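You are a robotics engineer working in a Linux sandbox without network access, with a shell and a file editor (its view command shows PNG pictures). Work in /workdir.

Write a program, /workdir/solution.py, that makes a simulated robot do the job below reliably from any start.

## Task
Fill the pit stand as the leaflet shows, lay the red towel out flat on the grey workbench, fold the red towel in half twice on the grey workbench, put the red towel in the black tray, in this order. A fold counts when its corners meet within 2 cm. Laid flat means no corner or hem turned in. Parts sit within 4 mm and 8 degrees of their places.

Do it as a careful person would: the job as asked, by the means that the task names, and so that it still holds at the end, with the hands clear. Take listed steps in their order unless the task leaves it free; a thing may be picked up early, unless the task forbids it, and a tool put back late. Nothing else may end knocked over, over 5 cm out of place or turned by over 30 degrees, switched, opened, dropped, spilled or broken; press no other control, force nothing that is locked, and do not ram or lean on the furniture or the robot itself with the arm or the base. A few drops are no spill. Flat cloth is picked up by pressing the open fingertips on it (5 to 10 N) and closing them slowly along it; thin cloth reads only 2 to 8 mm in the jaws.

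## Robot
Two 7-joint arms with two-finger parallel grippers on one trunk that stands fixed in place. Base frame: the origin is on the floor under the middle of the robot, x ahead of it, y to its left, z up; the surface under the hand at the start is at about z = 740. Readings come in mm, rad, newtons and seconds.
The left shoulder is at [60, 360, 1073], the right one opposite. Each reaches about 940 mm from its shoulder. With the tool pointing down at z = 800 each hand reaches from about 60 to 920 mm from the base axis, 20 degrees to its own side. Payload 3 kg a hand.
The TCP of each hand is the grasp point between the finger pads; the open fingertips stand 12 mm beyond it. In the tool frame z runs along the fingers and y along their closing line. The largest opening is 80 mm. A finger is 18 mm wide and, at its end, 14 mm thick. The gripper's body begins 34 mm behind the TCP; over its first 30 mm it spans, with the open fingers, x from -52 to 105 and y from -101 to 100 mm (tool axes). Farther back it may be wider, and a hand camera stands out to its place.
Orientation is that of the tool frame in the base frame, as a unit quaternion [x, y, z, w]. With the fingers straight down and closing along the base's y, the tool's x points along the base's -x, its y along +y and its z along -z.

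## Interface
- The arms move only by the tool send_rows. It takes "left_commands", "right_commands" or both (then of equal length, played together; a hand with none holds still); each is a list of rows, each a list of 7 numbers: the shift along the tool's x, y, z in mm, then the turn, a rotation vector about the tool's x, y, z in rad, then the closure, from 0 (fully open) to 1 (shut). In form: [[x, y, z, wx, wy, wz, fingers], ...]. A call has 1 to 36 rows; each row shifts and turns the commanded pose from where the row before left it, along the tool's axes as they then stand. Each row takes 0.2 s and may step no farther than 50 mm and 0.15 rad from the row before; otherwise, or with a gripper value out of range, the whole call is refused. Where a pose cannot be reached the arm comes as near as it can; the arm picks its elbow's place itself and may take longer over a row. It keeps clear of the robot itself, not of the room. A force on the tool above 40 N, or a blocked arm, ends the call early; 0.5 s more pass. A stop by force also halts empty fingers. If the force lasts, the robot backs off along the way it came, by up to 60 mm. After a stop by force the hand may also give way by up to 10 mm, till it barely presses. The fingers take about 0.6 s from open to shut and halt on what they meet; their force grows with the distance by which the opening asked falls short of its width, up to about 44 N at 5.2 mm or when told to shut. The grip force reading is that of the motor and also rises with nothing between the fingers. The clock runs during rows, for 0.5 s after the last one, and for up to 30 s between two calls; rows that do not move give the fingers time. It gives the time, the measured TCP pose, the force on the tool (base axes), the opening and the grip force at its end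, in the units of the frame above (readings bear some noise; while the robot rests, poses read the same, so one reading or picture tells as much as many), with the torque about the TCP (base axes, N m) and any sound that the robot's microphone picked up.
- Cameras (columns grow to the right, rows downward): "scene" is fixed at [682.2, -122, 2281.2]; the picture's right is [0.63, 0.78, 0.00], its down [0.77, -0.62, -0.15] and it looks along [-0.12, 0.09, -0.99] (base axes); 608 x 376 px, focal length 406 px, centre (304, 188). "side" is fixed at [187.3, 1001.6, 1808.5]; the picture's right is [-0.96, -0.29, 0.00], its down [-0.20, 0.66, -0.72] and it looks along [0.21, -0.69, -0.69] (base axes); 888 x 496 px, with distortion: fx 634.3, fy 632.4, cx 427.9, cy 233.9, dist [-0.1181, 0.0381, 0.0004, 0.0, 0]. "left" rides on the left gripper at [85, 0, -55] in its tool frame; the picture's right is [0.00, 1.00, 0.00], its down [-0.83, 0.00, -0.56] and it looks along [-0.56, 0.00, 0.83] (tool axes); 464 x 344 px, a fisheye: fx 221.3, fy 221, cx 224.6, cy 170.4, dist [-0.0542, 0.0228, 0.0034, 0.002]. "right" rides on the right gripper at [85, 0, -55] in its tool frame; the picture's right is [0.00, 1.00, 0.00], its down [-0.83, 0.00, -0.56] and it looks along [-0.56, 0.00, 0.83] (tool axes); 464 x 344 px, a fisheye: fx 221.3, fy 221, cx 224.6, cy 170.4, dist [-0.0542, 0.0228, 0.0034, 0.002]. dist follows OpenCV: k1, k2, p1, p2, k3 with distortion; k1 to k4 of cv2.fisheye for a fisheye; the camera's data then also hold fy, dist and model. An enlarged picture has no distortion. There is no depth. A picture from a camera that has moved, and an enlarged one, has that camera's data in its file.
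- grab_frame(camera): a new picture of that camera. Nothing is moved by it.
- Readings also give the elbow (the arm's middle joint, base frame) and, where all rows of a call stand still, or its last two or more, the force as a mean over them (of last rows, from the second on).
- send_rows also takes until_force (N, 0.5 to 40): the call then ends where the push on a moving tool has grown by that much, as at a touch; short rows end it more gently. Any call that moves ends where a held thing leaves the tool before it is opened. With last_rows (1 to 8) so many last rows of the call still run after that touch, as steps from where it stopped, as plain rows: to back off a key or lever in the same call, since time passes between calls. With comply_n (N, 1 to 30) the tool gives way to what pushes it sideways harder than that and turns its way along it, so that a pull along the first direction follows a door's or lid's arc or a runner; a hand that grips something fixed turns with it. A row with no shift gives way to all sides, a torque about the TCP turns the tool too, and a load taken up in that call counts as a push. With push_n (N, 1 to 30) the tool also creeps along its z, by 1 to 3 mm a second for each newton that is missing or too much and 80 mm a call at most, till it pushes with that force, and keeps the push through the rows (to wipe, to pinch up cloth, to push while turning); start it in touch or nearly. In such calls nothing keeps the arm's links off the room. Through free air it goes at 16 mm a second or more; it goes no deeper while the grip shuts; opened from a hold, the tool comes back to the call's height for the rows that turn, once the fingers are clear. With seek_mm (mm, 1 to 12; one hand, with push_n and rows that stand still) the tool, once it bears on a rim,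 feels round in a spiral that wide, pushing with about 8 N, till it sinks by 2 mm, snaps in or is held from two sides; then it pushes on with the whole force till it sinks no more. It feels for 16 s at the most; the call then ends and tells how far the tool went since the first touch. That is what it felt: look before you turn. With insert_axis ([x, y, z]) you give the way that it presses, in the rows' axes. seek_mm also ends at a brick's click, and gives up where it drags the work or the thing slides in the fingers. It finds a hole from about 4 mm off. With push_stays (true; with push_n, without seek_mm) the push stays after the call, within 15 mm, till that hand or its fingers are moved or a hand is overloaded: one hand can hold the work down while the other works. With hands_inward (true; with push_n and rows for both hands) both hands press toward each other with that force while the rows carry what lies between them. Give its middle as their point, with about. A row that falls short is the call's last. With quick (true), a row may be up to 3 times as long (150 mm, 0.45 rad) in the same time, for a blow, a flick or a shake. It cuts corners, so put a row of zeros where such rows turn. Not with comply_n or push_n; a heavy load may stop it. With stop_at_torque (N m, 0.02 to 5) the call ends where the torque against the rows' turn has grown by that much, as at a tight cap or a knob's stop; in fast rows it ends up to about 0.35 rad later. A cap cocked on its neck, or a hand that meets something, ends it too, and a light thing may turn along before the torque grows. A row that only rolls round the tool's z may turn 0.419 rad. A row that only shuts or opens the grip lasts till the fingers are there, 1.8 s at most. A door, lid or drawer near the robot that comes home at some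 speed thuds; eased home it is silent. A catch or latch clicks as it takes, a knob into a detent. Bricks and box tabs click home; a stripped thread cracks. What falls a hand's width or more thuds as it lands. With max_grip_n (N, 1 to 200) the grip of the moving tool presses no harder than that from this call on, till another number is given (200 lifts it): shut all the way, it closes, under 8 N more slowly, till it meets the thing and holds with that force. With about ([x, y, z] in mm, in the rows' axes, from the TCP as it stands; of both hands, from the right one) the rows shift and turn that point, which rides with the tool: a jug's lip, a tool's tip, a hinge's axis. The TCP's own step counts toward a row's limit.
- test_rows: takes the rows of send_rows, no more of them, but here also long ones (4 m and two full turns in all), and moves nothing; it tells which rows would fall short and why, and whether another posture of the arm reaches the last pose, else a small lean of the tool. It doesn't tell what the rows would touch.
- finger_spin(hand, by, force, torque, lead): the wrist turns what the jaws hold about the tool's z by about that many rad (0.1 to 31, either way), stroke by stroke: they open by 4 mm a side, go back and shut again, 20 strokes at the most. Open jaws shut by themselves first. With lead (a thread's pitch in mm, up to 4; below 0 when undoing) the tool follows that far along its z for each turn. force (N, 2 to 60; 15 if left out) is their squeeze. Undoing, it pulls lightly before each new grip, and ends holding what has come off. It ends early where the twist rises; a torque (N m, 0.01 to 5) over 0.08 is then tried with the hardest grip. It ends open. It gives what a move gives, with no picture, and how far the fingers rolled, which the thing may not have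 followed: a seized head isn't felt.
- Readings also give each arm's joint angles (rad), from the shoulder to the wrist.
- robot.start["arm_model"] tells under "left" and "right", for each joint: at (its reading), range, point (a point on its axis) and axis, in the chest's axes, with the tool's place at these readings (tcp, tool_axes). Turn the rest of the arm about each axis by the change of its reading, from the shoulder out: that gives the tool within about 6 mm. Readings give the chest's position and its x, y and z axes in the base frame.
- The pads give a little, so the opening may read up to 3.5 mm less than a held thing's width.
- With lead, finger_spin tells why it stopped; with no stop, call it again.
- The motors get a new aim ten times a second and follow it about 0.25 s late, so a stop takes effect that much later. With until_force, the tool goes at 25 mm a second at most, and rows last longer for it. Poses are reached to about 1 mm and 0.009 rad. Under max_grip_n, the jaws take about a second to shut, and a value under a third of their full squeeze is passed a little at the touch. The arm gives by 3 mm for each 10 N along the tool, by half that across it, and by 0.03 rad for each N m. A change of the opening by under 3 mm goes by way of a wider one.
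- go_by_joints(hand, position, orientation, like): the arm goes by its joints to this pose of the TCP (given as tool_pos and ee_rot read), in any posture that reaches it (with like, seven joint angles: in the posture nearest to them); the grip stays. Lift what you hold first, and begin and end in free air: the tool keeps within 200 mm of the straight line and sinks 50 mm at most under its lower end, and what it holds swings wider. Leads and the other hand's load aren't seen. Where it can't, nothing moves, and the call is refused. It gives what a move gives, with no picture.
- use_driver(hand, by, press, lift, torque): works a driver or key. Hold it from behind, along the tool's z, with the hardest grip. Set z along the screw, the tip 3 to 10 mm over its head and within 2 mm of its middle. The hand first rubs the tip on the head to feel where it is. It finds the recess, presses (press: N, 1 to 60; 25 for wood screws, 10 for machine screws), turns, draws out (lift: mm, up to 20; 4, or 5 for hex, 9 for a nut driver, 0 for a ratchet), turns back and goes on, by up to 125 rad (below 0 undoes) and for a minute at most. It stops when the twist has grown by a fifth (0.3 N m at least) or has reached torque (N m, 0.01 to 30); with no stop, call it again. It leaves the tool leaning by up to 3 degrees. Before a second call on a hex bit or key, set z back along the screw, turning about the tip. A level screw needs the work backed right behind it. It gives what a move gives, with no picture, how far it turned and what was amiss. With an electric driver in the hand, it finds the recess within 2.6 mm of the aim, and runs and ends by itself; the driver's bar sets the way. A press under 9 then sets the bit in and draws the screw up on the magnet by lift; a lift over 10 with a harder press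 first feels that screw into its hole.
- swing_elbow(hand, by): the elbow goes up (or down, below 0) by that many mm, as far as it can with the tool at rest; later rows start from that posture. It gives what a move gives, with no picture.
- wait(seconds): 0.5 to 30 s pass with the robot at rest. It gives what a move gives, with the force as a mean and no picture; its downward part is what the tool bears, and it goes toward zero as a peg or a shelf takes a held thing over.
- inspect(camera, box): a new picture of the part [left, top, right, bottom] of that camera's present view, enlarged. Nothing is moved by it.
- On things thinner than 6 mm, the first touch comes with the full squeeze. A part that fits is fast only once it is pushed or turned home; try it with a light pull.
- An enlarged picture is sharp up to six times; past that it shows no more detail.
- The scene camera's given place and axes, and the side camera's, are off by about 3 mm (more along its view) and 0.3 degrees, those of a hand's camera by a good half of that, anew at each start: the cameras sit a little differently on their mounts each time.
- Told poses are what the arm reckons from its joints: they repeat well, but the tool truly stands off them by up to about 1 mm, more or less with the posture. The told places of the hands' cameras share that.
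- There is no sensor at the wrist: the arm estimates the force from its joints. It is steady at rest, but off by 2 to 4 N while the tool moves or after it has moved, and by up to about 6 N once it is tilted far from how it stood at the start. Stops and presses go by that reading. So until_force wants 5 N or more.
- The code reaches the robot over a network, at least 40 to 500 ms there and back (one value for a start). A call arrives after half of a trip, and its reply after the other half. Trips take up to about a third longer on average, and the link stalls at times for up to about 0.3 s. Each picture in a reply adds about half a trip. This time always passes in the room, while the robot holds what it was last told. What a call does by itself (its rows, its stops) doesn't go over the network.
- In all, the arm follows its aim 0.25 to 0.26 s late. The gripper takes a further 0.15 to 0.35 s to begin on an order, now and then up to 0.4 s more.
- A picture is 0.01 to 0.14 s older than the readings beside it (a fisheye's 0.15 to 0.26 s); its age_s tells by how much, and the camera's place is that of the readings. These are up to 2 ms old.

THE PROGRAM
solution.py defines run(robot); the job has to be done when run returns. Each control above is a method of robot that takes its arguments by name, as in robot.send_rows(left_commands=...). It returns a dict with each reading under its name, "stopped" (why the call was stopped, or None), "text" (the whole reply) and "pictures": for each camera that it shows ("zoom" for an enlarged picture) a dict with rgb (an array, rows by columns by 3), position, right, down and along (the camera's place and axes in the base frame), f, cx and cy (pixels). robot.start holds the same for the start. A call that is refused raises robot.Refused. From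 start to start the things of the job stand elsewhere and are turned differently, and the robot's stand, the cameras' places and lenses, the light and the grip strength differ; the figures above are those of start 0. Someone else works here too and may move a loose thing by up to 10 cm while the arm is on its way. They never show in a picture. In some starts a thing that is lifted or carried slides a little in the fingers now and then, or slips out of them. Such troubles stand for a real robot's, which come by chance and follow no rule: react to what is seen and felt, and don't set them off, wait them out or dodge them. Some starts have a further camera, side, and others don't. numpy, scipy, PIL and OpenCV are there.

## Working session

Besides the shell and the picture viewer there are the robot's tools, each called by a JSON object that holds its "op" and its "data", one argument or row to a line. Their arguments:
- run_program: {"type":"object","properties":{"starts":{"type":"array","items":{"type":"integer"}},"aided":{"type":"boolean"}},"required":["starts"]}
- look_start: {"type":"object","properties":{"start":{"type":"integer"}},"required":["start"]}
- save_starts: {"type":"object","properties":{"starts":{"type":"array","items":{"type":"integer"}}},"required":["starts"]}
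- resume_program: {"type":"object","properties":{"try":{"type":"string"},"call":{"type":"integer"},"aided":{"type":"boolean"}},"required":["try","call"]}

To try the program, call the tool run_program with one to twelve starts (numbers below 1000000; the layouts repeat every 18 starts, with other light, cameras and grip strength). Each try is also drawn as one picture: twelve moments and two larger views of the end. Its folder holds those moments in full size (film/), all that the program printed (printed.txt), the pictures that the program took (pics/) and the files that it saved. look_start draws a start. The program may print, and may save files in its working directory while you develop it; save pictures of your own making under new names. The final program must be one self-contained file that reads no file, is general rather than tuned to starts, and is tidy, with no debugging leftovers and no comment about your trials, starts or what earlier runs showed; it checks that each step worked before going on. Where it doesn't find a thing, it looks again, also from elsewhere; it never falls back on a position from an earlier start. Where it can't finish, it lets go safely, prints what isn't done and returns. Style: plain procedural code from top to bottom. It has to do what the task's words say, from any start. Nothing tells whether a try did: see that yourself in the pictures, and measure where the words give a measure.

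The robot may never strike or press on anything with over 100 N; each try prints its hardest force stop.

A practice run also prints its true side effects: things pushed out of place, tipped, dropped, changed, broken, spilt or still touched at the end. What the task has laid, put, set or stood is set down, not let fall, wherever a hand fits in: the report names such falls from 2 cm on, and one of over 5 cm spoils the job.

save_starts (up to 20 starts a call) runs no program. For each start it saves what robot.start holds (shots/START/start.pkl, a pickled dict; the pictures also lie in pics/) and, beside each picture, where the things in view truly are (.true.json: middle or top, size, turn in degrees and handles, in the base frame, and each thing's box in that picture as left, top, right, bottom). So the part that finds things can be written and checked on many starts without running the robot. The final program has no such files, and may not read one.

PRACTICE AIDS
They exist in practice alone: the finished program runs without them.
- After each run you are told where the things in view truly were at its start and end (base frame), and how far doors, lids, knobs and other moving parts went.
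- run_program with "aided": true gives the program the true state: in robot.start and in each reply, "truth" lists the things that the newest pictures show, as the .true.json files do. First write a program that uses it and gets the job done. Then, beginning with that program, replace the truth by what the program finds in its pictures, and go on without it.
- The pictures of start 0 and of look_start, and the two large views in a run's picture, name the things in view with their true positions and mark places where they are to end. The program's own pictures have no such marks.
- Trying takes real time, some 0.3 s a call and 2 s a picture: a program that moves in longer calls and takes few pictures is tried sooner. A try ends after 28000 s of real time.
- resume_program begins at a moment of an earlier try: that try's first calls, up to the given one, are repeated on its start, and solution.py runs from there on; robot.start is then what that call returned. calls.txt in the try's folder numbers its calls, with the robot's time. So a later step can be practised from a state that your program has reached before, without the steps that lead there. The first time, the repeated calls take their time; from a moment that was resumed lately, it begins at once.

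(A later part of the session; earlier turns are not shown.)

```bash
cd /workdir && cat src/e_stand.py
```

```text
# ---------------------------------------------------------------- holding parts

# How far from its foot a part is gripped: from its top end, from its side, and a driver that stands on its head.
END_GRIP = {'tube': 47.0, 'battery': 45.0, 'driver': 80.0}
SIDE_GRIP = {'tube': 14.0, 'battery': 13.0, 'driver': 47.0}
SHAFT_GRIP = 12.0
# The turn about its axis after which a part looks the same.
SAME_AFTER = {'tube': 15, 'battery': 180, 'driver': 60}
# How freely a part shifts along and turns about the axes of the tool that holds it.
IN_THE_FINGERS = {'tube': np.array([6, 6, 6, .01, .2, .002]), 'battery': np.array([6, 6, 6, .01, .2, .05]),
                  'driver': np.array([6, 6, 6, .03, .2, .01])}
LIFT = 125.0
LOW_LIFT = LIFT / 3
PLAY = 13.0


def thickness(part, held):
    """How wide the part is between the fingers, given its pose in the tool frame."""
    shape, height = SHAPES[part['kind']], inverse(held)[2, 3]
    pieces = [corners for _, corners in shape if corners[:, 2].min() < height + 12] or [shape[0][1]]
    return float(np.ptp(carry(held, np.vstack(pieces))[:, 1]))


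def fingers_of(hand):
    finger = np.array([(x * wide, y, z) for x in (-1, 1) for z, wide, thick in ((12, 9.5, 14), (-34, 11, 26))
                       for y in (width_of(hand) / 2, width_of(hand) / 2 + thick)])
    return [carry(pose_of(hand), finger * (1, side, 1)) for side in (-1, 1)]


def hold(hand, part, pose):
    """Keeps that the hand holds the part, which is now in this pose."""
    held = inverse(pose_of(hand)) @ pose
    S['held'][hand], part['let go'], part['not at'] = (part, held), False, []
    set_load(hand, carry(held, [(0, 0, 10), 2 * middle_of(SHAPES[part['kind']]) - 10 * UP]))
    forget(part['name'])


def check_hold(hand):
    part, held = S['held'][hand]
    if not thickness(part, held) - 9 < width_of(hand) < thickness(part, held) + 5:
        raise Trouble(f'the {part["name"]} is not in the {hand} hand')


def grip(hand, part, pose):
    """Shuts the fingers on the part, which is in this pose."""
    hold(hand, part, pose)
    if move({hand: [0.0]}, may_stop=True):
        move({hand: [0.0]})
    check_hold(hand)


def let_go(hand, by=PLAY):
    move({hand: [width_of(hand) + by]}, may_stop=True)
    S['held'].pop(hand, None)
    set_load(hand)


def find_in_hand(hand, view):
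    """The pose of the held part, which may have slid or swung in the fingers, as the hand's camera sees it."""
    part, held = S['held'][hand]
    shape, tool = SHAPES[part['kind']], pose_of(hand)
    slips = [tool @ turn([0, 1, 0], swing) @ held @ shift(0, 0, slid) for swing in range(-32, 33, 8) for slid in (-16, -8, 0, 8)]
    starts = [(tool @ held, 0.8), (tool @ held, 2.5)] + [(p, 1.2) for p in best_matches(view, shape, part['colour'], slips, 0.7)]
    fits = [refine(view, shape, start, IN_THE_FINGERS[part['kind']], spread, tool, fingers_of(hand)) for start, spread in starts]
    pose, share = max(fits, key=lambda fit: fit[1] - 0.005 * apart(part['kind'], fit[0], tool @ held))
    S['score'] = [round(f[1], 2) for f in fits]
    if share < 0.45:
        raise Trouble(f'the {part["name"]} is not seen in the {hand} hand')
    hold(hand, part, pose)
    return pose


def look_at_held(hand):
    check_hold(hand)
    part, held = S['held'][hand]
    solid = solid_of(part['kind'], pose_of(hand) @ held)
    return find_in_hand(hand, look(hand, np.vstack([solid + 15 * axis for axis in np.vstack([np.eye(3), -np.eye(3)])])))


def carry_low(hand, goals):
    """Brings the held part to the first of the postures to which there is a clear, straight or nearly straight way.

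    The postures begin with the lowest, so that a part that slips falls no farther than need be.
    """
    arm, pose = S['arms'][hand], pose_of(hand)
    for (steps_up, goal), aside in itertools.product(enumerate(goals), (0, 60, -60)):
        direct = np.linspace(joints_of(hand), goal, 5)
        poses = tool_poses(hand, direct)
        begin = place_of(raised(pose, np.clip(poses[-1, 2, 3] - pose[2, 3], 0, steps_up * LOW_LIFT)))
        across = unit(np.cross(UP, place_of(poses[-1]) - begin))
        poses[:, :3, 3] = np.linspace(begin, place_of(poses[-1]), 5) + np.outer((0, .8, 1, .8, 0), aside * across)
        postures, good = solve_joints(hand, direct, poses, 6)
        if (good.all() and (postures > arm['low'] - 0.04).all() and (postures < arm['high'] + 0.04).all()
                and joint_way_gap(hand, *postures) > 8):
            go_through(hand, postures)
            return
    rise(hand)
    travel(hand, goals[-1])


def lower_to_touch(hand, pose, force=6.0):
    """Goes slowly to the pose; tells whether the hand met something on the way."""
    return bool(move({hand: [pose]}, pace=4.0, may_stop=True, until_force=force))


# ---------------------------------------------------------------- picking up and putting down

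def end_grips(part):
    """The ways to hold a part from its top end, each with the least cost of seating it so."""
    kind = part['kind']
    spins = {'tube': range(0, 360, 15), 'battery': range(0, 360, 90), 'driver': range(0, 360, 60)}[kind]
    grips = [{'grip': pointing_down([0, 0, END_GRIP[kind]], spin, lean), 'spin': spin, 'lean': lean, 'cost': 0}
             for spin in spins for lean in (0, -12, 12, -24, -34)]
    costs = {}
    for hand in HANDS:
        for seating in ways_to_seat(hand, part, grips, 7.0):
            costs.setdefault((hand, seating['spin'] % SAME_AFTER[kind], seating['lean']), seating['cost'])
    return {hand: [dict(g, cost=costs[key] + abs(g['lean']) / 8) for g in grips
                   for key in [(hand, g['spin'] % SAME_AFTER[kind], g['lean'])] if key in costs] for hand in HANDS}


def side_grips(part, pose):
    """The ways to take a lying part from above, with the camera on the side of its top or of its foot."""
    place = carry(pose, [0, 0, SIDE_GRIP[part['kind']]])
    floor = solid_of(part['kind'], pose)[:, 2].min()
    return [{'grip': inverse(pose) @ pointing_down(at_height(place, max(place[2], floor + 14 + min(abs(lean), 25) / 10)),
                                                   heading(pose[:3, 2]) + end, lean), 'spin': end, 'lean': lean, 'cost': abs(lean) / 5}
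            for end in (0, 180) for lean in (22, 12, 0, -12, -25, -40)]


def go_together(a, b):
    """Tells whether two hands can hold one part with these grips."""
    return ball_gap(carry(a, HAND_BALLS[:, :3]), HAND_BALLS[:, 3],
                    carry(b, HAND_BALLS[:, :3]), HAND_BALLS[:, 3]) > HAND_TO_HAND_GAP + 4


def ways_with(hand, part, grips, pose, play=PLAY, ignore=()):
    """The ways to come down on the part in this pose with one of the grips, the best first."""
    ways = []
    widths = [round(thickness(part, inverse(g['grip'])) / 2) * 2 for g in grips]
    for width in set(widths):
        options = [dict(g, poses=[raised(pose @ g['grip'], LIFT), pose @ g['grip']])
                   for g, w in zip(grips, widths) if w == width]
        ways += ways_to_do(hand, options, width + play, (part['name'], *ignore), S['parked'][OTHER[hand]])
    return sorted(ways, key=lambda w: w['cost'])


def hindrance(hand, tool, point, ignore):
    """A cost for how nearly something stands between the point and the hand's camera."""
    sight = np.linspace(point, place_of(tool @ S['mount'][hand]), 20)[1:]
    return np.clip(20 - min(distance_to(name, sight).min() for name in S['obstacles'] if name not in ignore), 0, 30) / 6


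def ways_to_pick(hand, part, pose, grips):
    """Prefers grips that keep off the shirt and let the camera see the part."""
    grips = [dict(g, cost=g['cost'] + hindrance(hand, raised(pose @ g['grip'], LIFT), centre_of(part), [part['name']]))
             for g in grips]
    return (ways_with(hand, part, grips, pose)
            or [dict(w, cost=w['cost'] + 8, snug=True) for w in ways_with(hand, part, grips, pose, 6.0, ['shirt', 'towel'])])


def ways_to_seat(hand, part, grips, play):
    """Prefers grips that let the camera see the hole."""
    rim = raised(seat_of(part), HOLE_DEPTH)
    grips = [dict(g, cost=g['cost'] + hindrance(hand, rim @ g['grip'], place_of(rim), ['stand', part['name']]) ** 2 / 5)
             for g in grips]
    return ways_with(hand, part, grips, seat_of(part), play)


def alike(kind, pose):
    """The poses in which a resting part looks as it does in this one."""
    middle = shift(carry(pose, middle_of(SHAPES[kind])))
    step = 180 if kind == 'battery' else 3 if abs(pose[2, 2]) > 0.9 else 360
    return [middle @ turn(UP, spin) @ inverse(middle) @ pose for spin in range(0, 360, step)]


def neighbours(part, within):
    loose = [p for p in S['parts'] if p is not part and p['name'] in S['poses'] and not p['seated']]
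    return [p for p in loose if length(centre_of(p) - centre_of(part)) < within]


def look_at_part(hand, part):
    """Finds the part and its neighbours anew from close by; tells how far it is from where it was thought to be."""
    before, centre = S['poses'][part['name']], centre_of(part)
    view = look(hand, box_corners(centre, (150, 150, 70)))
    for other in neighbours(part, 70):
        pose = find_part(view, other, centre_of(other), 12)
        if pose is not None:
            note(other['name'], other['kind'], pose)
    pose = find_part(view, part, centre, lenience=0.1)
    if pose is None:
        pose = find_part(chart(hand, (centre[:2] - 220).astype(int), (centre[:2] + 220).astype(int), 1.6), part)
    if pose is None:
        forget(part['name'])
        part['not at'].append(before)
        raise Trouble(f'the {part["name"]} is no longer where it was')
    pose = min(alike(part['kind'], pose), key=lambda p: angle_between(p, before))
    note(part['name'], part['kind'], pose)
    return apart(part['kind'], pose, before)


def pick(hand, part, way_in):
    """Takes the part up; False, with nothing touched, if it lies otherwise than was planned for."""
    park(OTHER[hand])
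    rise(hand)
    travel(hand, way_in['joints'][0])
    if look_at_part(hand, part) > 9:
        return False
    pose = S['poses'][part['name']]
    tool, width = pose @ way_in['grip'], thickness(part, inverse(way_in['grip']))
    S['opening'][hand] = width + (7.0 if way_in.get('snug') else PLAY)
    move({hand: [raised(tool, LIFT - 20), raised_to(tool, solid_of(part['kind'], pose)[:, 2].max() + 24)]}, pace=20.0)
    lower_to_touch(hand, tool, 8.0)
    if pose_of(hand)[2, 3] > tool[2, 3] + (8 if way_in.get('snug') else 4):
        raise Trouble(f'the hand met something on its way down to the {part["name"]}')
    grip(hand, part, pose)
    move({hand: [raised(tool, LOW_LIFT)]}, pace=12.0)
    look_at_held(hand)
    return True


def shared_place():
    """The place on the bench that is most free and well within the reach of both hands."""
    places = np.array([(x, y, BENCH_Z) for x in range(380, 621, 15) for y in range(-150, 181, 15)])
    far = np.max([length((places - shoulder(hand))[:, :2]) for hand in HANDS], 0)
    return places[np.argmax(np.minimum(free_room(places), 110) - 0.25 * np.abs(far - 580))]


def spare_place(away_from):
    """A free place, within the left hand's reach, where a part is in nobody's way."""
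    places = np.array([(x, y, BENCH_Z) for x in range(330, 720, 15) for y in range(-150, 620, 15)])
    apart = np.minimum(length((places - away_from)[:, :2]), length(places - shared_place()))
    reach = length((places - shoulder('left'))[:, :2])
    return places[np.argmax(3 * np.minimum(free_room(places), 70) + np.minimum(apart, 220) - 0.2 * np.abs(reach - 500))]


def put_down(hand, place):
    """Sets the held part down: upright if it is held so, else with its foot toward the right arm."""
    park(OTHER[hand])
    rise(hand)
    part, held = S['held'][hand]
    axis = held[:3, 2]
    endwise = abs(axis[2]) > 0.7
    square = -45 if endwise and part['kind'] == 'driver' else wrap(np.degrees(np.arctan2(-axis[0], -axis[2])), 90)
    options = []
    for camera, lean in itertools.product(range(0, 360, 20), (square, -40, -20, 0)):
        tool = pointing_down(place, camera, lean)
        solid = solid_of(part['kind'], tool @ held)
        tool = shift(place - at_height((solid.min(0) + solid.max(0)) / 2, solid[:, 2].min())) @ tool
        askew = wrap(heading((tool @ held)[:3, 2]) - heading(place - shoulder('right')))
        options.append({'poses': [raised(tool, LIFT), tool], 'cost': abs(lean - square) + (not endwise) * abs(askew) / 60})
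    tool = go_to_one_of(hand, options, width_of(hand) + PLAY)['poses'][-1]
    check_hold(hand)
    move({hand: [raised(tool, 25)]}, pace=25.0)
    lower_to_touch(hand, raised(tool, -4))
    pose = pose_of(hand) @ held
    let_go(hand)
    move({hand: [raised(tool, LIFT)]}, pace=25.0)
    rests = [rest for rest, _ in RESTS[part['kind']] if rest[2, 2] > -0.9]
    rest = max(rests, key=lambda rest: abs(rest[2, :3] @ pose[2, :3]))
    along = 0 if rest[2, 2] > 0.9 else 2
    note(part['name'], part['kind'], shift(at_height(place_of(pose), BENCH_Z))
         @ turn(UP, heading(pose[:3, along]) - heading(rest[:3, along])) @ rest)


def hand_over(giver, grips):
    """Passes the part, held by its side, to the other hand, which takes it by its top end with one of the grips."""
    taker = OTHER[giver]
    part, held = S['held'][giver]
    place, plans = at_height(shared_place(), BENCH_Z + 165), []
    outward = -np.sign(held[0, 2])
    grips = [g for g in grips if go_together(inverse(held), g['grip'])] or grips
    for bearing, lean in itertools.product((0, -20, 20), (45, 58)):
        tool = pointing_down(place, outward * SIDE[giver] * 90 + bearing, outward * lean)
        takes = [dict(g, poses=[tool @ held @ shift(0, 0, 55) @ g['grip']] + 2 * [tool @ held @ g['grip']])
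                 for g in grips]
        gives = [{'poses': [tool, tool, tool @ shift(0, 0, -70)], 'cost': 0}]
        plans.append(best_pair({giver: gives, taker: takes}, 45.0))
    if not any(plans):
        raise Trouble(f'there is no way to pass the {part["name"]} from hand to hand')
    plan = min(filter(None, plans), key=lambda p: p['cost'])
    carry_low(giver, 3 * [plan[giver]['joints'][0]])
    travel(taker, plan[taker]['joints'][0])
    tool, pose = pose_of(giver), look_at_held(giver)
    view = look(taker, carry(pose, box_corners(middle_of(SHAPES[part['kind']]), (70, 70, 120))))
    starts = [pose @ shift(0, 0, slid) for slid in (0, -4, 4, -8, 8)]
    fits = [refine(view, SHAPES[part['kind']], start, IN_THE_FINGERS[part['kind']], 1.2, tool, fingers_of(giver))
            for start in [pose] + best_matches(view, SHAPES[part['kind']], part['colour'], starts, 0.7)]
    log('taker', [round(f[1], 2) for f in fits], err(part, pose, tool), [err(part, f[0], tool) for f in fits])
    pose, _ = max(fits + [(pose, 0.5)], key=lambda fit: fit[1] - 0.005 * apart(part['kind'], fit[0], pose))
    take = pose @ plan[taker]['grip']
    if length(place_of(take - tool)) < 25 or angle_between(take, pose_of(taker)) > 14:
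        raise Trouble(f'the {part["name"]} has slid too far in the fingers')
    S['opening'][taker] = thickness(part, inverse(plan[taker]['grip'])) + PLAY + 3
    move({taker: [pose @ shift(0, 0, 50) @ plan[taker]['grip'], S['opening'][taker]]})
    lower_to_touch(taker, take, 8.0)
    if length(place_of(pose_of(taker) - take)) > 4:
        raise Trouble('the hands met')
    grip(taker, part, pose)
    let_go(giver, PLAY + 5)
    move({giver: [tool @ shift(0, 0, -70)]}, pace=25.0)
    check_hold(taker)


def make_room_for(part):
    """Moves the part to where both hands get at it, or else moves the loose part that stands nearest to it."""
    others = neighbours(part, 130)
    others.sort(key=lambda p: length(centre_of(p) - centre_of(part)) - 5 * centre_of(p)[2])
    for moved in [part] + others[:2]:
        pose, kind = S['poses'][moved['name']], moved['kind']
        upper_end = shift(0, 0, END_GRIP[kind]) if pose[2, 2] > 0 else raised(ON_HEAD, SHAFT_GRIP)
        grips = side_grips(moved, pose) if abs(pose[2, 2]) < 0.9 else [
            {'grip': upper_end @ pointing_down([0, 0, 0], spin, lean), 'cost': abs(lean) / 8}
            for spin in range(0, 360, 30 if kind == 'tube' else 90) for lean in (0, -15, 15, -30, -42)]
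        plans = [(w['cost'], hand, w) for hand in HANDS for w in ways_to_pick(hand, moved, pose, grips)[:1]]
        if plans:
            _, hand, way_in = min(plans, key=lambda plan: plan[0])
            S['plan'] = [(round(c, 1), a, None, moved['name'], w.get('lean'), w.get('snug')) for c, a, w in plans]
            if pick(hand, moved, way_in):
                put_down(hand, shared_place() if moved is part else spare_place(centre_of(part)))
            return
    raise Trouble(f'no hand can get at the {part["name"]}')


def take_by_its_top(part):
    """Gets the part into a hand so that it can be seated; tells which hand, or None after a step toward that."""
    pose, grips = S['poses'][part['name']], end_grips(part)
    plans = []
    for hand, dislike in (('left', 0), ('right', 3)):
        if pose[2, 2] > 0.9:
            plans += [(w['cost'] + dislike, hand, w, hand, pose) for w in ways_to_pick(hand, part, pose, grips[hand])[:1]]
            continue
        for lying in alike(part['kind'], pose):
            gives = [(give, [g['cost'] for g in grips[hand] if go_together(give['grip'], g['grip'])])
                     for give in side_grips(part, lying)]
            gives = [dict(give, cost=give['cost'] + min(takes) + dislike) for give, takes in gives if takes]
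            plans += [(w['cost'], OTHER[hand], w, hand, lying) for w in ways_to_pick(OTHER[hand], part, lying, gives)[:1]]
    if not plans or pose[2, 2] < -0.9:
        make_room_for(part)
        return None
    _, picker, way_in, seater, pose = min(plans, key=lambda plan: plan[0])
    S['plan'] = [(round(c, 1), a, b, w.get('spin'), w.get('lean'), w.get('snug')) for c, a, w, b, _ in plans]
    note(part['name'], part['kind'], pose)
    if not pick(picker, part, way_in):
        return None
    if seater != picker:
        hand_over(picker, grips[seater])
    return seater


# ---------------------------------------------------------------- seating parts

def held_screens(hand):
    if hand not in S['held']:
        return fingers_of(hand)
    part, held = S['held'][hand]
    return fingers_of(hand) + [carry(pose_of(hand) @ held, corners) for _, corners in SHAPES[part['kind']]]


def fit_stand(hand, view, pose, reach=0):
    """The pose of the stand near this one, and the share of its edges that the view shows there."""
    def fit(shape, start, slack, spread):
        seated = [solid_of(p['kind'], seat_of(p, start)) for p in S['parts'] if p['seated']]
        return refine(view, shape, start, slack, spread, screens=held_screens(hand) + seated)

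    def best(fits):
        return max(fits, key=lambda entry: entry[1] - 0.005 * apart('stand', entry[0], pose))

    rough = pose
    if reach:
        maps = features(view, 'blue', place_of(pose), 1.4)
        _, slid = max((slide_to_match(maps, stand_shape(), pose @ turn(UP, spin), reach) for spin in (-3, -1.5, 0, 1.5, 3)),
                      key=lambda entry: entry[0])
        rough, _ = best(fit(stand_shape(), start, ON_THE_LEVEL, 2.5) for start in (pose, slid))
    mostly_holes = stand_shape() + 2 * stand_shape()[1:]
    return best(fit(mostly_holes, rough @ shift(x, y, 0), np.array([3, 3, .5, 0, 0, .02]), 1.0)
                for x, y in itertools.product((0, -2.2, 2.2), repeat=2))


def look_at_stand(hand):
    """Finds the stand anew from the hand; tells how far it is from where it was thought to be."""
    before = S['poses']['stand']
    view = look(hand, box_corners(place_of(before), (240, 240, 20)))
    pose, share = fit_stand(hand, view, before, 20)
    if share < 0.72:
        found = find_large(chart(hand, (before[:2, 3] - 250).astype(int), (before[:2, 3] + 250).astype(int), 1.2), 'stand')
        if found is not None:
            found = min(found, found @ turn(UP, 180), key=lambda p: angle_between(p, before))
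            view = look(hand, box_corners(place_of(found), (240, 240, 20)))
            pose, share = max((pose, share), fit_stand(hand, view, found, 20), key=lambda fit: fit[1])
    if share < 0.5:
        raise Trouble('the stand is not seen')
    note('stand', 'stand', raised_to(pose, BENCH_Z))
    return apart('stand', pose, before)


def line_up(hand, gap):
    """Brings the foot of the held part over its hole, by pictures that show both; gives the tool's seated pose."""
    part, stand = S['held'][hand][0], S['poses']['stand']
    for attempt in range(6):
        check_hold(hand)
        tool, rim = pose_of(hand), raised(seat_of(part), HOLE_DEPTH)
        view = look(hand, np.vstack([solid_of(part['kind'], tool @ S['held'][hand][1]), carry(rim, ring(52, 0))]))
        pose = find_in_hand(hand, view)
        stand, share = fit_stand(hand, view, stand)
        if share < 0.35:
            raise Trouble('the stand is not seen under the part')
        seat = seat_of(part, stand)
        spin = heading(pose[:3, 0]) - heading(seat[:3, 0])
        seat = seat @ turn(UP, spin - (0 if part['kind'] == 'tube' else wrap(spin, SAME_AFTER[part['kind']])))
        over = raised(seat, HOLE_DEPTH + gap)
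        off = place_of(over - pose)
        log('line_up', off.round(2).tolist(), 'ang %.1f' % angle_between(over, pose), 'share %.2f' % share, S['score'], 'stand', place_of(stand), 'held', place_of(S['held'][hand][1]), S['held'][hand][1][:3,2]*57.3, err(part, pose, tool))
        if length(off[:2]) < 0.8 + 0.2 * attempt and abs(off[2]) < 6 and angle_between(over, pose) < 1 + 0.3 * attempt:
            return shift(off * (1, 1, 0)) @ raised(tool, seat[2, 3] - pose[2, 3])
        tool = over @ inverse(pose) @ tool
        move({hand: [raised(tool, 8), tool]}, pace=10.0)
    raise Trouble(f'the {part["name"]} does not stay over its hole')


def note_seated(part):
    part['seated'] = part['let go'] = True
    note(part['name'], part['kind'], seat_of(part))


def check_seated(hand, part):
    """Looks whether the part stands upright and home in its hole; if that is not seen, it has to be sought anew."""
    seat = seat_of(part)
    view = look(hand, np.vstack([solid_of(part['kind'], raised(seat, 10)), carry(seat, ring(60, HOLE_DEPTH))]))
    shown = [(paint, np.maximum(corners, (-99, -99, HOLE_DEPTH))) for paint, corners in SHAPES[part['kind']]]
    score, _ = slide_to_match(features(view, part['colour'], place_of(seat), 1.1), shown, seat, 7)
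    log('sits %.2f' % score, part['name'])
    if score < (0.25 if part['colour'] == 'silver' else 0.4):
        part['seated'], part['not at'] = False, [seat]
        forget(part['name'])


def insert(hand):
    """Sets the held part down in its hole and lets go of it."""
    park(OTHER[hand])
    part = S['held'][hand][0]
    for _ in range(4):
        held = S['held'][hand][1]
        grips = [{'grip': turn(UP, spin) @ inverse(held), 'cost': 0} for spin in range(0, 360, SAME_AFTER[part['kind']])]
        ways = ways_to_seat(hand, part, grips, 3.0)
        if not ways:
            raise Trouble(f'the {part["name"]} cannot be seated as it is held')
        carry_low(hand, ways[0]['joints'][2::-1])
        look_at_held(hand)
        if look_at_stand(hand) < 12 and angle_between(held, S['held'][hand][1]) < 6:
            break
    else:
        raise Trouble('the stand does not keep still')
    seated = seat_of(part) @ ways[0]['grip'] @ held @ inverse(S['held'][hand][1])
    move({hand: [raised_to(seated, pose_of(hand)[2, 3]), raised(seated, HOLE_DEPTH + 8)]}, pace=20.0)
    for attempt in range(4):
        seated = line_up(hand, 4.0)
        move({hand: [raised(seated, HOLE_DEPTH + 2), raised(seated, -4)]}, pace=3.0, may_stop=True, until_force=6.0)
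        log('inserted', pose_of(hand)[2, 3] - seated[2, 3], force_on(hand), width_of(hand))
        if pose_of(hand)[2, 3] > seated[2, 3] + 4:
            move({hand: 4 * [0.0]}, may_stop=True, push_n=8.0, seek_mm=3.0 + attempt / 2,
                 insert_axis=(-pose_of(hand)[2, :3]).tolist())
        if pose_of(hand)[2, 3] < seated[2, 3] + 4:
            break
        move({hand: [raised_to(pose_of(hand), seated[2, 3] + HOLE_DEPTH + 6)]}, pace=8.0)
    else:
        raise Trouble(f'the {part["name"]} does not go into its hole')
    let_go(hand, 8.0)
    note_seated(part)
    move({hand: [raised(pose_of(hand), 30), raised(pose_of(hand), LIFT)]}, pace=20.0, may_stop=True)
    check_seated(hand, part)


def free_hands():
    """Draws both hands back and sets down what they still hold."""
    for hand in HANDS:
        if hand in S['held'] and width_of(hand) < 6:
            let_go(hand, 30.0)
    if length(place_of(pose_of('left') - pose_of('right'))) < 120:
        empty = 'left' if 'right' in S['held'] else 'right'
        let_go(empty)
        move({empty: [pose_of(empty) @ shift(0, 0, -70)]}, may_stop=True)
    for hand in HANDS:
        rise(hand)
    for hand in list(S['held']):
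        put_down(hand, shared_place())


def persist(step, recover, *arguments):
    """Repeats a step till it tells that it is done; after a trouble it first recovers."""
    S['troubles'], last = 0, None
    for _ in range(40):
        try:
            if last:
                recover()
            last = None
            if step(*arguments):
                return
        except Trouble as trouble:
            log('TROUBLE', trouble)
            S['troubles'], last = S['troubles'] + 1, trouble
            if S['troubles'] > 7:
                break
    raise last or Trouble('it did not work in many tries')


def seat_part(part):
    """One step toward getting the part into its hole; tells whether it is there."""
    log('PART', part['name'])
    if part['name'] not in S['poses']:
        survey()
        if part['name'] not in S['poses'] and part['let go']:
            note_seated(part)
            return True
    if part['name'] not in S['poses']:
        part['not at'] = []
        raise Trouble(f'the {part["name"]} is not seen')
    hand = take_by_its_top(part)
    if hand:
        insert(hand)
    return part['seated']


def look_down_on_stand():
    """Finds the stand from close by, and by that how far off the camera is that first saw it."""
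    require('bench', 'leaflet', 'stand')
    park('right')
    over = at_height(place_of(S['poses']['stand']), HOVER_Z - 20)
    go_to_one_of('left', [{'poses': [pointing_down(over, camera, lean)], 'cost': abs(lean + 15) / 10}
                          for camera in range(0, 360, 45) for lean in (0, -15, -30)])
    before = place_of(S['poses']['stand'])
    calibrate('left')
    look_at_stand('left')
    correct_drift(S['seen by'].pop('stand', 'left'), place_of(S['poses']['stand']) - before)
    return True


def fill_stand():
    """Seats the parts in the leaflet's order, looks them over, and then sees to those that do not sit."""
    persist(look_down_on_stand, free_hands)
    for part in S['parts']:
        with contextlib.suppress(Trouble):
            free_hands()
            persist(seat_part, free_hands, part)
    free_hands()
    persist(look_down_on_stand, free_hands)
    for part in S['parts']:
        if part['seated']:
            check_seated('left', part)
    for part in S['parts']:
        if not part['seated']:
            persist(seat_part, free_hands, part)
```

```bash
cd /workdir && tmp/lg 033_start108 55 230 | cut -c1-210 | head -70; tmp/lg 033_start111 688 730 | cut -c1-200
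```

```text
5 67.0 #26 find black battery 5 left 0.96 (([593.6, -3. , 769. ]), ([0., 0., 1.]))
5 67.0 #26 find green tube 3 left 0.79 (([646.3, 21.2, 779.2]), ([0., 0., 1.]))
6 76.8 #31 held left [0.86, 0.87, 0.87, 0.86, 0.87] w 24.0 [-0.3 1.2 47.6] [ -0. 0.5 -57.3] err -0.0 2.0 1.7 / 0
7 84.8 #36 held left [0.9, 0.9, 0.9, 0.9, 0.9] w 24.0 [ 0.1 2.2 47.9] [ 0. 0.5 -57.3] err -0.2 2.3 1.2 / 0
9 88.7 #39 line_up [-0.26, 0.01, -4.48] ang 0.1 share 0.90 [0.92, 0.92, 0.92, 0.92, 0.92] stand [375.9 260.7 739.7] held [ 0.1 1.5 47.9] [ -0.2 0.4 -57.3] err -0.3 2.6 0.7 / 0
9 93.7 #40 >> send_rows stopped in row 11 (left hand): touch
9 93.7 #40 inserted -1.122467631774498 [ 0. -0.1 1.9] 24.0
10 97.6 #43 sits 0.96 green tube 3
11 103.6 #46 find black battery 4 left 0.97 (([706.8, 111.2, 769. ]), ([0., 0., 1.]))
12 112.4 #51 TROUBLE the black battery 4 is not seen in the left hand
12 114.3 #52 >> send_rows stopped in row 1 (left hand): the held thing left the tool
12 114.3 #52 TROUBLE stopped in row 1 (left hand): the held thing left the tool
13 125.4 #73 find black battery 4 scene 0.91 (([664.8, 99.2, 749. ]), ([-1., -0., 0.]))
14 149.0 #77 find black battery 4 left 0.97 (([662.3, 97.1, 749. ]), ([1., 0., 0.]))
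14 155.4 #79 >> send_rows stopped in row 8 (left hand): touch
14 155.4 #79 TROUBLE the hand met something on its way down to the black battery 4
15 168.1 #84 find black battery 4 right 0.96 (([663.7, 96.2, 749. ]), ([-1., -0., 0.]))
15 173.5 #86 >> send_rows stopped in row 8 (right hand): touch
15 173.5 #86 TROUBLE the hand met something on its way down to the black battery 4
16 177.9 #89 find black battery 4 right 0.96 (([663.7, 96.2, 749. ]), ([1., 0., 0.]))
16 183.4 #91 >> send_rows stopped in row 7 (right hand): touch
16 183.4 #91 TROUBLE the hand met something on its way down to the black battery 4
17 187.5 #94 find black battery 4 right 0.97 (([663.8, 96.2, 749. ]), ([1., 0., 0.]))
17 193.1 #96 >> send_rows stopped in row 7 (right hand): touch
17 193.1 #96 TROUBLE the hand met something on its way down to the black battery 4
18 202.1 #100 find black battery 4 right 0.97 (([661. , 95.4, 749. ]), ([1., 0., 0.]))
18 207.4 #102 >> send_rows stopped in row 7 (right hand): touch
18 207.4 #102 TROUBLE the hand met something on its way down to the black battery 4
19 215.3 #105 find black battery 4 right 0.97 (([663.9, 96. , 749. ]), ([1., 0., 0.]))
19 220.6 #107 >> send_rows stopped in row 7 (right hand): touch
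19 220.6 #107 TROUBLE the hand met something on its way down to the black battery 4
19 220.6 #107 Traceback (most recent call last):
113 690.1 #405 TOWEL top_3 0.27 top 775.0 [[663, 64, 757], [664, 59, 751], [660, 60, 743], [652, 63, 774]] [ 4. 5. 5. 9. 11. 13.]
113 690.1 #405 size [-159.7 4.8] short 6
113 690.1 #405 size [0.6 4.8] short 6
113 690.1 #405 transfer right (90, 0) 8.878928683488075 [ 85.4 -24.9 46. ] -95.00000000018106 (-110, 110)
114 712.1 #411 tray share right 0.6285303705767213 [ -1. -12.9 0. ]
114 712.1 #411 STEP
115 716.1 #419 TOWEL seen 0.27 top 775.0 [[663, 64, 757], [664, 59, 751], [660, 60, 743], [652, 63, 774]] [ 4. 5. 5. 9. 11. 13.]
115 716.1 #419 size [160.5 155.3] short 6
115 716.1 #419 tray share scene 0.7089202906370625 [ 1. 12.9 0. ]
116 727.1 #424 TOWEL top_3 0.27 top 775.0 [[663, 64, 757], [664, 59, 751], [660, 60, 743], [652, 63, 774]] [ 4. 5. 5. 9. 11. 13.]
116 727.1 #424 size [-160.1 4.8] short 6
116 727.1 #424 size [0.2 4.8] short 6
116 727.1 #424 transfer right (90, 0) 8.874568942795301 [ 85.6 -24.9 46. ] -95.000000000181 (-110, 110)
```

```bash
cd /workdir && cat src/d_scene.py; cat tmp/tv.py; python3 tmp/tv.py 400 3 033_108:12 033_108:14 033_108:15 033_111:114 033_111:115
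```

```text
# ---------------------------------------------------------------- what is where

# The parts in the order of the leaflet's steps, each with its hole as the leaflet shows it from above.
LEAFLET = [('red', 'tube', -77.7, 26.6), ('yellow', 'tube', -35.8, 26.6), ('green', 'tube', 6.1, 26.6),
           ('black', 'battery', 46, 26.6), ('black', 'battery', 83.9, 26.6),
           ('purple', 'driver', -85.8, -27.1), ('orange', 'driver', -42.9, -27.1), ('teal', 'driver', 0, -27.1),
           ('pink', 'driver', 42.9, -27.1), ('silver', 'driver', 85.8, -27.1)]
HOLE_DEPTH = 17.0
BENCH_SIZE = np.array([820.0, 1230.0])
TRAY_SIZE = np.array([220.0, 210.0])
WHOLE_BENCH = (220, -720), (1120, 740)
LARGE_THINGS = {'stand': 'blue', 'board': 'wood', 'tray': 'black', 'leaflet': 'blue'}
# The boxes that the arms keep clear of. Those of the bench are the walls beside and behind it.
BULK = {'tube': [(np.eye(4), (25, 25, 53), 12.5), (np.eye(4), (15, 15, 67), 7.5), (np.eye(4), (5, 5, 78), 2.5)],
        'battery': [(np.eye(4), (18, 33, 58))], 'driver': [(np.eye(4), (19, 19, 92), 9.5)],
        'stand': [(np.eye(4), (210, 104, STAND_HEIGHT))], 'board': [(shift(0, 0, -40), (240, 180, 1))],
        'tray': [(np.eye(4), (220, 210, 1)), (shift(108, 0, 0), (4, 210, 30)), (shift(-108, 0, 0), (4, 210, 30)),
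                 (shift(0, 103, 0), (220, 4, 30)), (shift(0, -103, 0), (220, 4, 30))],
        'leaflet': [(turn([1, 0, 0], LEAFLET_SLOPE - 90) @ shift(0, 45, 0), (445, 110, 320)),
                    (shift(0, 110, 0), (440, 200, 20))],
        'bench': [(shift(0, -720, -700), (3000, 220, 3000)), (shift(515, 0, -700), (220, 3000, 3000))]}
ON_BACK, ON_SIDE, ON_HEAD = turn([1, 0, 0], 90), turn([0, 1, 0], 90), turn([1, 0, 0], 180)
RESTS = {'tube': [(np.eye(4), [0]), (raised(ON_BACK, 12.5), range(0, 360, 10))],
         'battery': [(np.eye(4), range(0, 180, 10)), (raised(ON_BACK, 16.5), range(0, 360, 10)),
                     (raised(ON_SIDE, 9), range(0, 360, 10))],
         'driver': [(raised(ON_BACK, 8.25), range(0, 360, 6)), (raised(ON_HEAD, 91.5), range(0, 60, 20))],
         'stand': [(np.eye(4), range(0, 360, 4))], 'board': [(np.eye(4), range(0, 180, 4))],
         'tray': [(np.eye(4), range(0, 180, 4))], 'leaflet': [(np.eye(4), range(-150, -28, 4))],
         'bench': [(np.eye(4), np.arange(-6, 6, 0.25))]}
SURE_SCORE = {'tube': 0.57, 'battery': 0.62, 'driver': 0.64}
ON_THE_LEVEL = np.array([10, 10, 0, 0, 0, .3])


def list_parts():
    S['poses'], S['held'], S['seen by'], S['first charts'] = {}, {}, {}, {}
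    S['parts'] = [{'name': f'{colour} {kind} for hole {number}', 'colour': colour, 'kind': kind, 'seated': False,
                   'let go': False, 'not at': [], 'hole': shift(x, y, STAND_HEIGHT)}
                  for number, (colour, kind, x, y) in enumerate(LEAFLET, 1)]


def seat_of(part, stand=None):
    """The pose of the part when it sits in its hole."""
    return raised((S['poses']['stand'] if stand is None else stand) @ part['hole'], -HOLE_DEPTH)


def stand_shape():
    return SHAPES['stand'] + [('mark', carry(p['hole'], RIMS[p['kind']])) for p in S['parts'] if not p['seated']]


def centre_of(part):
    return carry(S['poses'][part['name']], middle_of(SHAPES[part['kind']]))


def solid_of(kind, pose):
    return carry(pose, np.vstack([corners for _, corners in SHAPES[kind]]))


def apart(kind, a, b):
    """How far any point of the thing moves from one pose to the other."""
    return length(solid_of(kind, a) - solid_of(kind, b)).max()


def note(name, kind, pose):
    """Keeps where a thing is, also as an obstacle."""
    S['poses'][name] = pose
    S['obstacles'][name] = [block(pose @ foot, *form) for foot, *form in BULK[kind]]
    for part in S['parts']:
        if kind == 'stand' and part['seated']:
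            note(part['name'], part['kind'], seat_of(part))


def note_heap(name, view, pixels, height):
    """Keeps a heap of cloth as an obstacle, made of the largest circles that fit into its patch of a chart."""
    mask = np.zeros(view['rgb'].shape[:2], np.uint8)
    mask[tuple(pixels.T[::-1])] = 1
    depth = ndimage.distance_transform_edt(ndimage.binary_fill_holes(ndimage.binary_closing(mask, iterations=8)))
    S['obstacles'][name] = []
    while depth.max() > 8 and len(S['obstacles'][name]) < 12:
        _, radius, _, pixel = cv2.minMaxLoc(depth)
        size = 2 * radius, 2 * radius, min(height, radius + 12)
        S['obstacles'][name].append(block(shift(on_level(view, pixel, BENCH_Z)), size, radius))
        cv2.circle(depth, pixel, int(radius * 0.9), 0, -1)


def forget(name):
    S['poses'].pop(name, None)
    S['obstacles'].pop(name, None)


def level_distance(name, places):
    """How far the places are from the ground that a thing stands on."""
    heights = {pose[2, 3] for pose, _, _ in S['obstacles'][name]}
    return np.min([distance_to(name, places * (1, 1, 0) + z * UP) for z in heights], 0)


def bench_margin(places):
    """How far inside the bench's edge the places are."""
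    return (BENCH_SIZE / 2 - np.abs(carry(inverse(S['poses']['bench']), places)[..., :2])).min(-1)


def free_room(places, ignore=()):
    """How far the places on the bench are from its edge and from all that is on it."""
    return np.min([bench_margin(places)] + [level_distance(n, places) for n in S['obstacles'] if n not in ignore], 0)


def floor_at(place):
    """The height of what a loose part rests on at this place."""
    for name, height in (('stand', STAND_HEIGHT), ('board', BOARD_HEIGHT), ('tray', 4.0)):
        if name in S['obstacles'] and level_distance(name, place) < 5:
            return BENCH_Z + height
    return BENCH_Z


def middle_place(view):
    return on_level(view, np.array(view['rgb'].shape[1::-1]) / 2, BENCH_Z + 20)


def blank(view, points, layer='maps'):
    """Rules out what lies within the points' outline in a view."""
    if carry(inverse(view['pose']), points)[:, 2].min() > 20:
        hull = cv2.convexHull(np.round(project(view, points)).astype(np.int32))
        cv2.fillConvexPoly(view[layer], hull, (0, 0, 0, 0))


def likely_places(view, blur, height, count, background=1.0):
    """The places where a patch, some four times the blur across, stands out most by the colour sought."""
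    own = view['maps'][..., 0].copy()
    relief = cv2.GaussianBlur(own, (0, 0), blur) - background * cv2.GaussianBlur(own, (0, 0), 2.5 * blur)
    peaks = np.argwhere((relief == ndimage.maximum_filter(relief, 6 * blur)) & (relief > 0.04))
    peaks = peaks[np.argsort(-relief[tuple(peaks.T)])[:count]]
    return list(on_level(view, peaks[:, ::-1], BENCH_Z + height))


def find_bench(view):
    maps = features(view, 'pale', middle_place(view), 3.0)
    score, pose = search(maps, SHAPES['bench'], RESTS['bench'], middle_place(view), 160)
    return pose if score > 0.15 else None


def find_large(view, kind):
    """The pose of the stand, the board, the tray or the leaflet in the view, or None."""
    shape = stand_shape() if kind == 'stand' else SHAPES[kind]
    maps = features(view, LARGE_THINGS[kind], middle_place(view), 3.0)
    if kind == 'leaflet' and 'stand' in S['poses']:
        blank(maps, solid_of('stand', S['poses']['stand']))
    found = [search(maps, shape, RESTS[kind], place, 200 if kind == 'leaflet' else 90)
             for place in likely_places(maps, 12, middle_of(shape)[2], 2, 0.5)]
    score, pose = max(found, key=lambda entry: entry[0], default=(0, None))
    return refine(view, shape, pose, ON_THE_LEVEL, 4.0)[0] if score > 0.48 else None


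def standing_out(view):
    """How surely each pixel of a view's maps differs from its wider surroundings."""
    image = cv2.resize(view['rgb'], view['maps'].shape[1::-1], interpolation=cv2.INTER_AREA)
    ground = cv2.medianBlur(image, 51).astype(np.float32)
    contrast = np.abs(cv2.GaussianBlur(image, (0, 0), 0.8) - ground).max(2) / (ground.mean(2) + 10)
    return cv2.morphologyEx(np.clip(contrast / 0.06 - 1.6, 0, 1), cv2.MORPH_CLOSE, np.ones((5, 5)))


def changed_since(earlier, view):
    """Which pixels of a chart's maps are near something that an earlier chart showed otherwise."""
    places = on_level(view, all_pixels(view['maps']), BENCH_Z)
    then = cv2.GaussianBlur(sample(earlier['rgb'], project(earlier, places)), (0, 0), 2.0)
    now = cv2.GaussianBlur(cv2.resize(view['rgb'], then.shape[1::-1], interpolation=cv2.INTER_AREA), (0, 0), 2.0)
    return ndimage.maximum_filter(cv2.absdiff(then, now).max(2) > 0.08 * now.mean(2) + 4, 15)


def find_part(view, part, near=None, reach=25.0, lenience=0.0):
    """The pose of a loose part near a place, or anywhere on a chart; None if it is not seen."""
    shape, maps = SHAPES[part['kind']], features(view, part['colour'], middle_place(view), 1.1)
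    if part['colour'] == 'silver':
        # Silver is as grey as the bench, so it is told by its contrast and by what has changed.
        maps['maps'][..., 0] = maps['maps'][..., 1] * standing_out(maps)
        if view['camera'] in S['first charts']:
            maps['maps'] *= changed_since(S['first charts'][view['camera']], maps)[..., None]
            lenience = 0.2
    before_leaflet = -6 if part['kind'] == 'driver' else 45
    blank(maps, solid_of('leaflet', S['poses']['leaflet'] @ shift(on_leaflet((0, before_leaflet))[0])))
    for other in S['parts']:
        if other is not part and part['colour'] in (other['colour'], 'silver') and other['name'] in S['poses']:
            blank(maps, solid_of(other['kind'], S['poses'][other['name']]))
    places = [(near, reach)]
    if near is None:
        maps['maps'] *= (bench_margin(on_level(maps, all_pixels(maps['maps']), BENCH_Z + 30)) > -20)[..., None]
        for pose in part['not at']:
            blank(maps, solid_of(part['kind'], pose))
        places = [(place, reach) for place in likely_places(maps, 7, 25, 8)]
        if part['colour'] == 'silver' and 'board' in S['poses']:
            places.append((place_of(S['poses']['board']), 130))
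    found = [search(maps, shape, RESTS[part['kind']], *place, floor_at) for place in places]
    found = [(score, pose) for score, pose in found if bench_margin(carry(pose, middle_of(shape))) > -5]
    score, pose = max(found, key=lambda entry: entry[0], default=(0, None))
    S['score'] = score
    if score < SURE_SCORE[part['kind']] - lenience:
        return None
    return refine(view, shape, pose, ON_THE_LEVEL)[0]


def charts(zoom=3.0, area=WHOLE_BENCH):
    """Charts of the bench, one after the other: from the fixed cameras, then from the hands held over it."""
    for camera in S['fixed']:
        yield chart(camera, *area, zoom)
    for hand, aside in (('left', -180), ('left', 40), ('right', 150)):
        try:
            park(OTHER[hand])
            rise(hand)
            lookout = pointing_down(shoulder(hand) + (440, aside, 70), 0, -30)
            go_to_one_of(hand, [{'poses': [lookout @ turn(UP, spin)], 'cost': abs(spin) / 30} for spin in (-60, -30, 30, 60)])
        except Trouble:
            continue
        yield chart(hand, *area, 2.0)


def survey():
    """Finds all that is not known: the large things and the loose parts."""
    for hand in HANDS:
        calibrate(hand)
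        park(hand, off_the_bench=True)
        calibrate(hand)
    for view in charts():
        for kind in ['bench', *LARGE_THINGS]:
            if kind not in S['poses']:
                pose = find_bench(view) if kind == 'bench' else find_large(view, kind)
                if pose is not None:
                    note(kind, kind, pose)
                    S['seen by'][kind] = view['camera']
        heaps = patches(coloured(balanced(view), 'orange') > 0.3)
        if 'shirt' not in S['obstacles'] and heaps and len(heaps[0]) > 6000:
            note_heap('shirt', view, heaps[0], 70)
            S['seen by']['shirt'] = view['camera']
        heaps = patches(coloured(balanced(view), 'red') > 0.3)
        if 'towel' not in S['obstacles'] and heaps and len(heaps[0]) > 6000:
            note_heap('towel', view, heaps[0], 60)
            S['seen by']['towel'] = view['camera']
        if 'bench' not in S['poses'] or 'leaflet' not in S['poses']:
            continue
        for part in S['parts']:
            pose = None if part['name'] in S['poses'] else find_part(view, part)
            if pose is not None:
                note(part['name'], part['kind'], pose)
                S['seen by'][part['name']] = view['camera']
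                if part['colour'] == 'silver' and view['camera'] in S['fixed']:
                    without_it = dict(view, rgb=view['rgb'].copy())
                    blank(without_it, solid_of(part['kind'], pose), 'rgb')
                    S['first charts'].setdefault(view['camera'], without_it)
        if all(name in S['poses'] for name in [*LARGE_THINGS, *(p['name'] for p in S['parts'])]):
            return


def require(*names):
    """Looks for the things unless their places are known."""
    if not all(name in S['poses'] for name in names):
        survey()
    for name in names:
        if name not in S['poses']:
            raise Trouble(f'the {name} is not seen')
    return True


def calibrate(hand):
    """Finds how far the hand's camera sits off its told place, by where it sees the open fingers' pads."""
    if S['drift'][hand].any() or width_of(hand) < FULL_OPENING - 1:
        return
    tool = pose_of(hand)
    view = look(hand, carry(tool, box_corners((0, 0, 4), (24, 118, 30))))
    starts = [shift(deeper * unit(place_of(tool - view['pose']))) @ tool for deeper in range(-12, 13, 3)]
    fits = [refine(view, SHAPES['pads'], start, np.array([8, 8, 8, 0, 0, 0]), 1.5)
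            for start in best_matches(view, SHAPES['pads'], 'black', starts, 0.6)]
    pose, share = max(fits, key=lambda fit: fit[1])
    log('calibrate', hand, share, place_of(pose - tool) @ view['pose'][:3, :3])
    if share > 0.6:
        S['drift'][hand] = place_of(tool - pose) @ view['pose'][:3, :3]


def correct_drift(camera, drift):
    """Shifts a fixed camera, and all that it has found, by what it was seen to be off."""
    if camera in HANDS or length(drift) > 25:
        return
    S['drift'][camera] = S['drift'][camera] + drift @ S['cameras'][camera]['pose'][:3, :3]
    if camera in S['first charts']:
        S['first charts'][camera]['pose'] = shift(drift) @ S['first charts'][camera]['pose']
    for name in S['obstacles']:
        if S['seen by'].get(name) == camera:
            S['obstacles'][name] = [(shift(drift) @ pose, *form) for pose, *form in S['obstacles'][name]]
            if name in S['poses']:
                S['poses'][name] = shift(drift) @ S['poses'][name]


# tv.py size cols run:n ...
exec(open('/workdir/tmp/lib.py').read())
W=int(sys.argv[1]); ims=[]
for a in sys.argv[3:]:
    if ':' in a: run,a=a.split(':'); run=os.path.basename(glob.glob('/workdir/runs/%s'%run.replace('_','_start'))[0])
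    v=V(run,int(a)); im=bgr(v)
    if 'along' not in v:
        m=patches(coloured(balanced(v),'towel')>.5)[0]; c=(m.min(0)+m.max(0))/2; w=int(np.ptp(m,axis=0).max()+50); im=cv2.getRectSubPix(im,(w,w),tuple(map(float,c)))
    k=W/max(im.shape[:2]); im=cv2.resize(im,None,fx=k,fy=k,interpolation=cv2.INTER_AREA); im=cv2.convertScaleAbs(im,alpha=1.35); cv2.putText(im,run.split('start')[1]+':'+a,(3,14),0,.5,(0,255,255),1); ims.append(im)
show(ims,int(sys.argv[2]))
```

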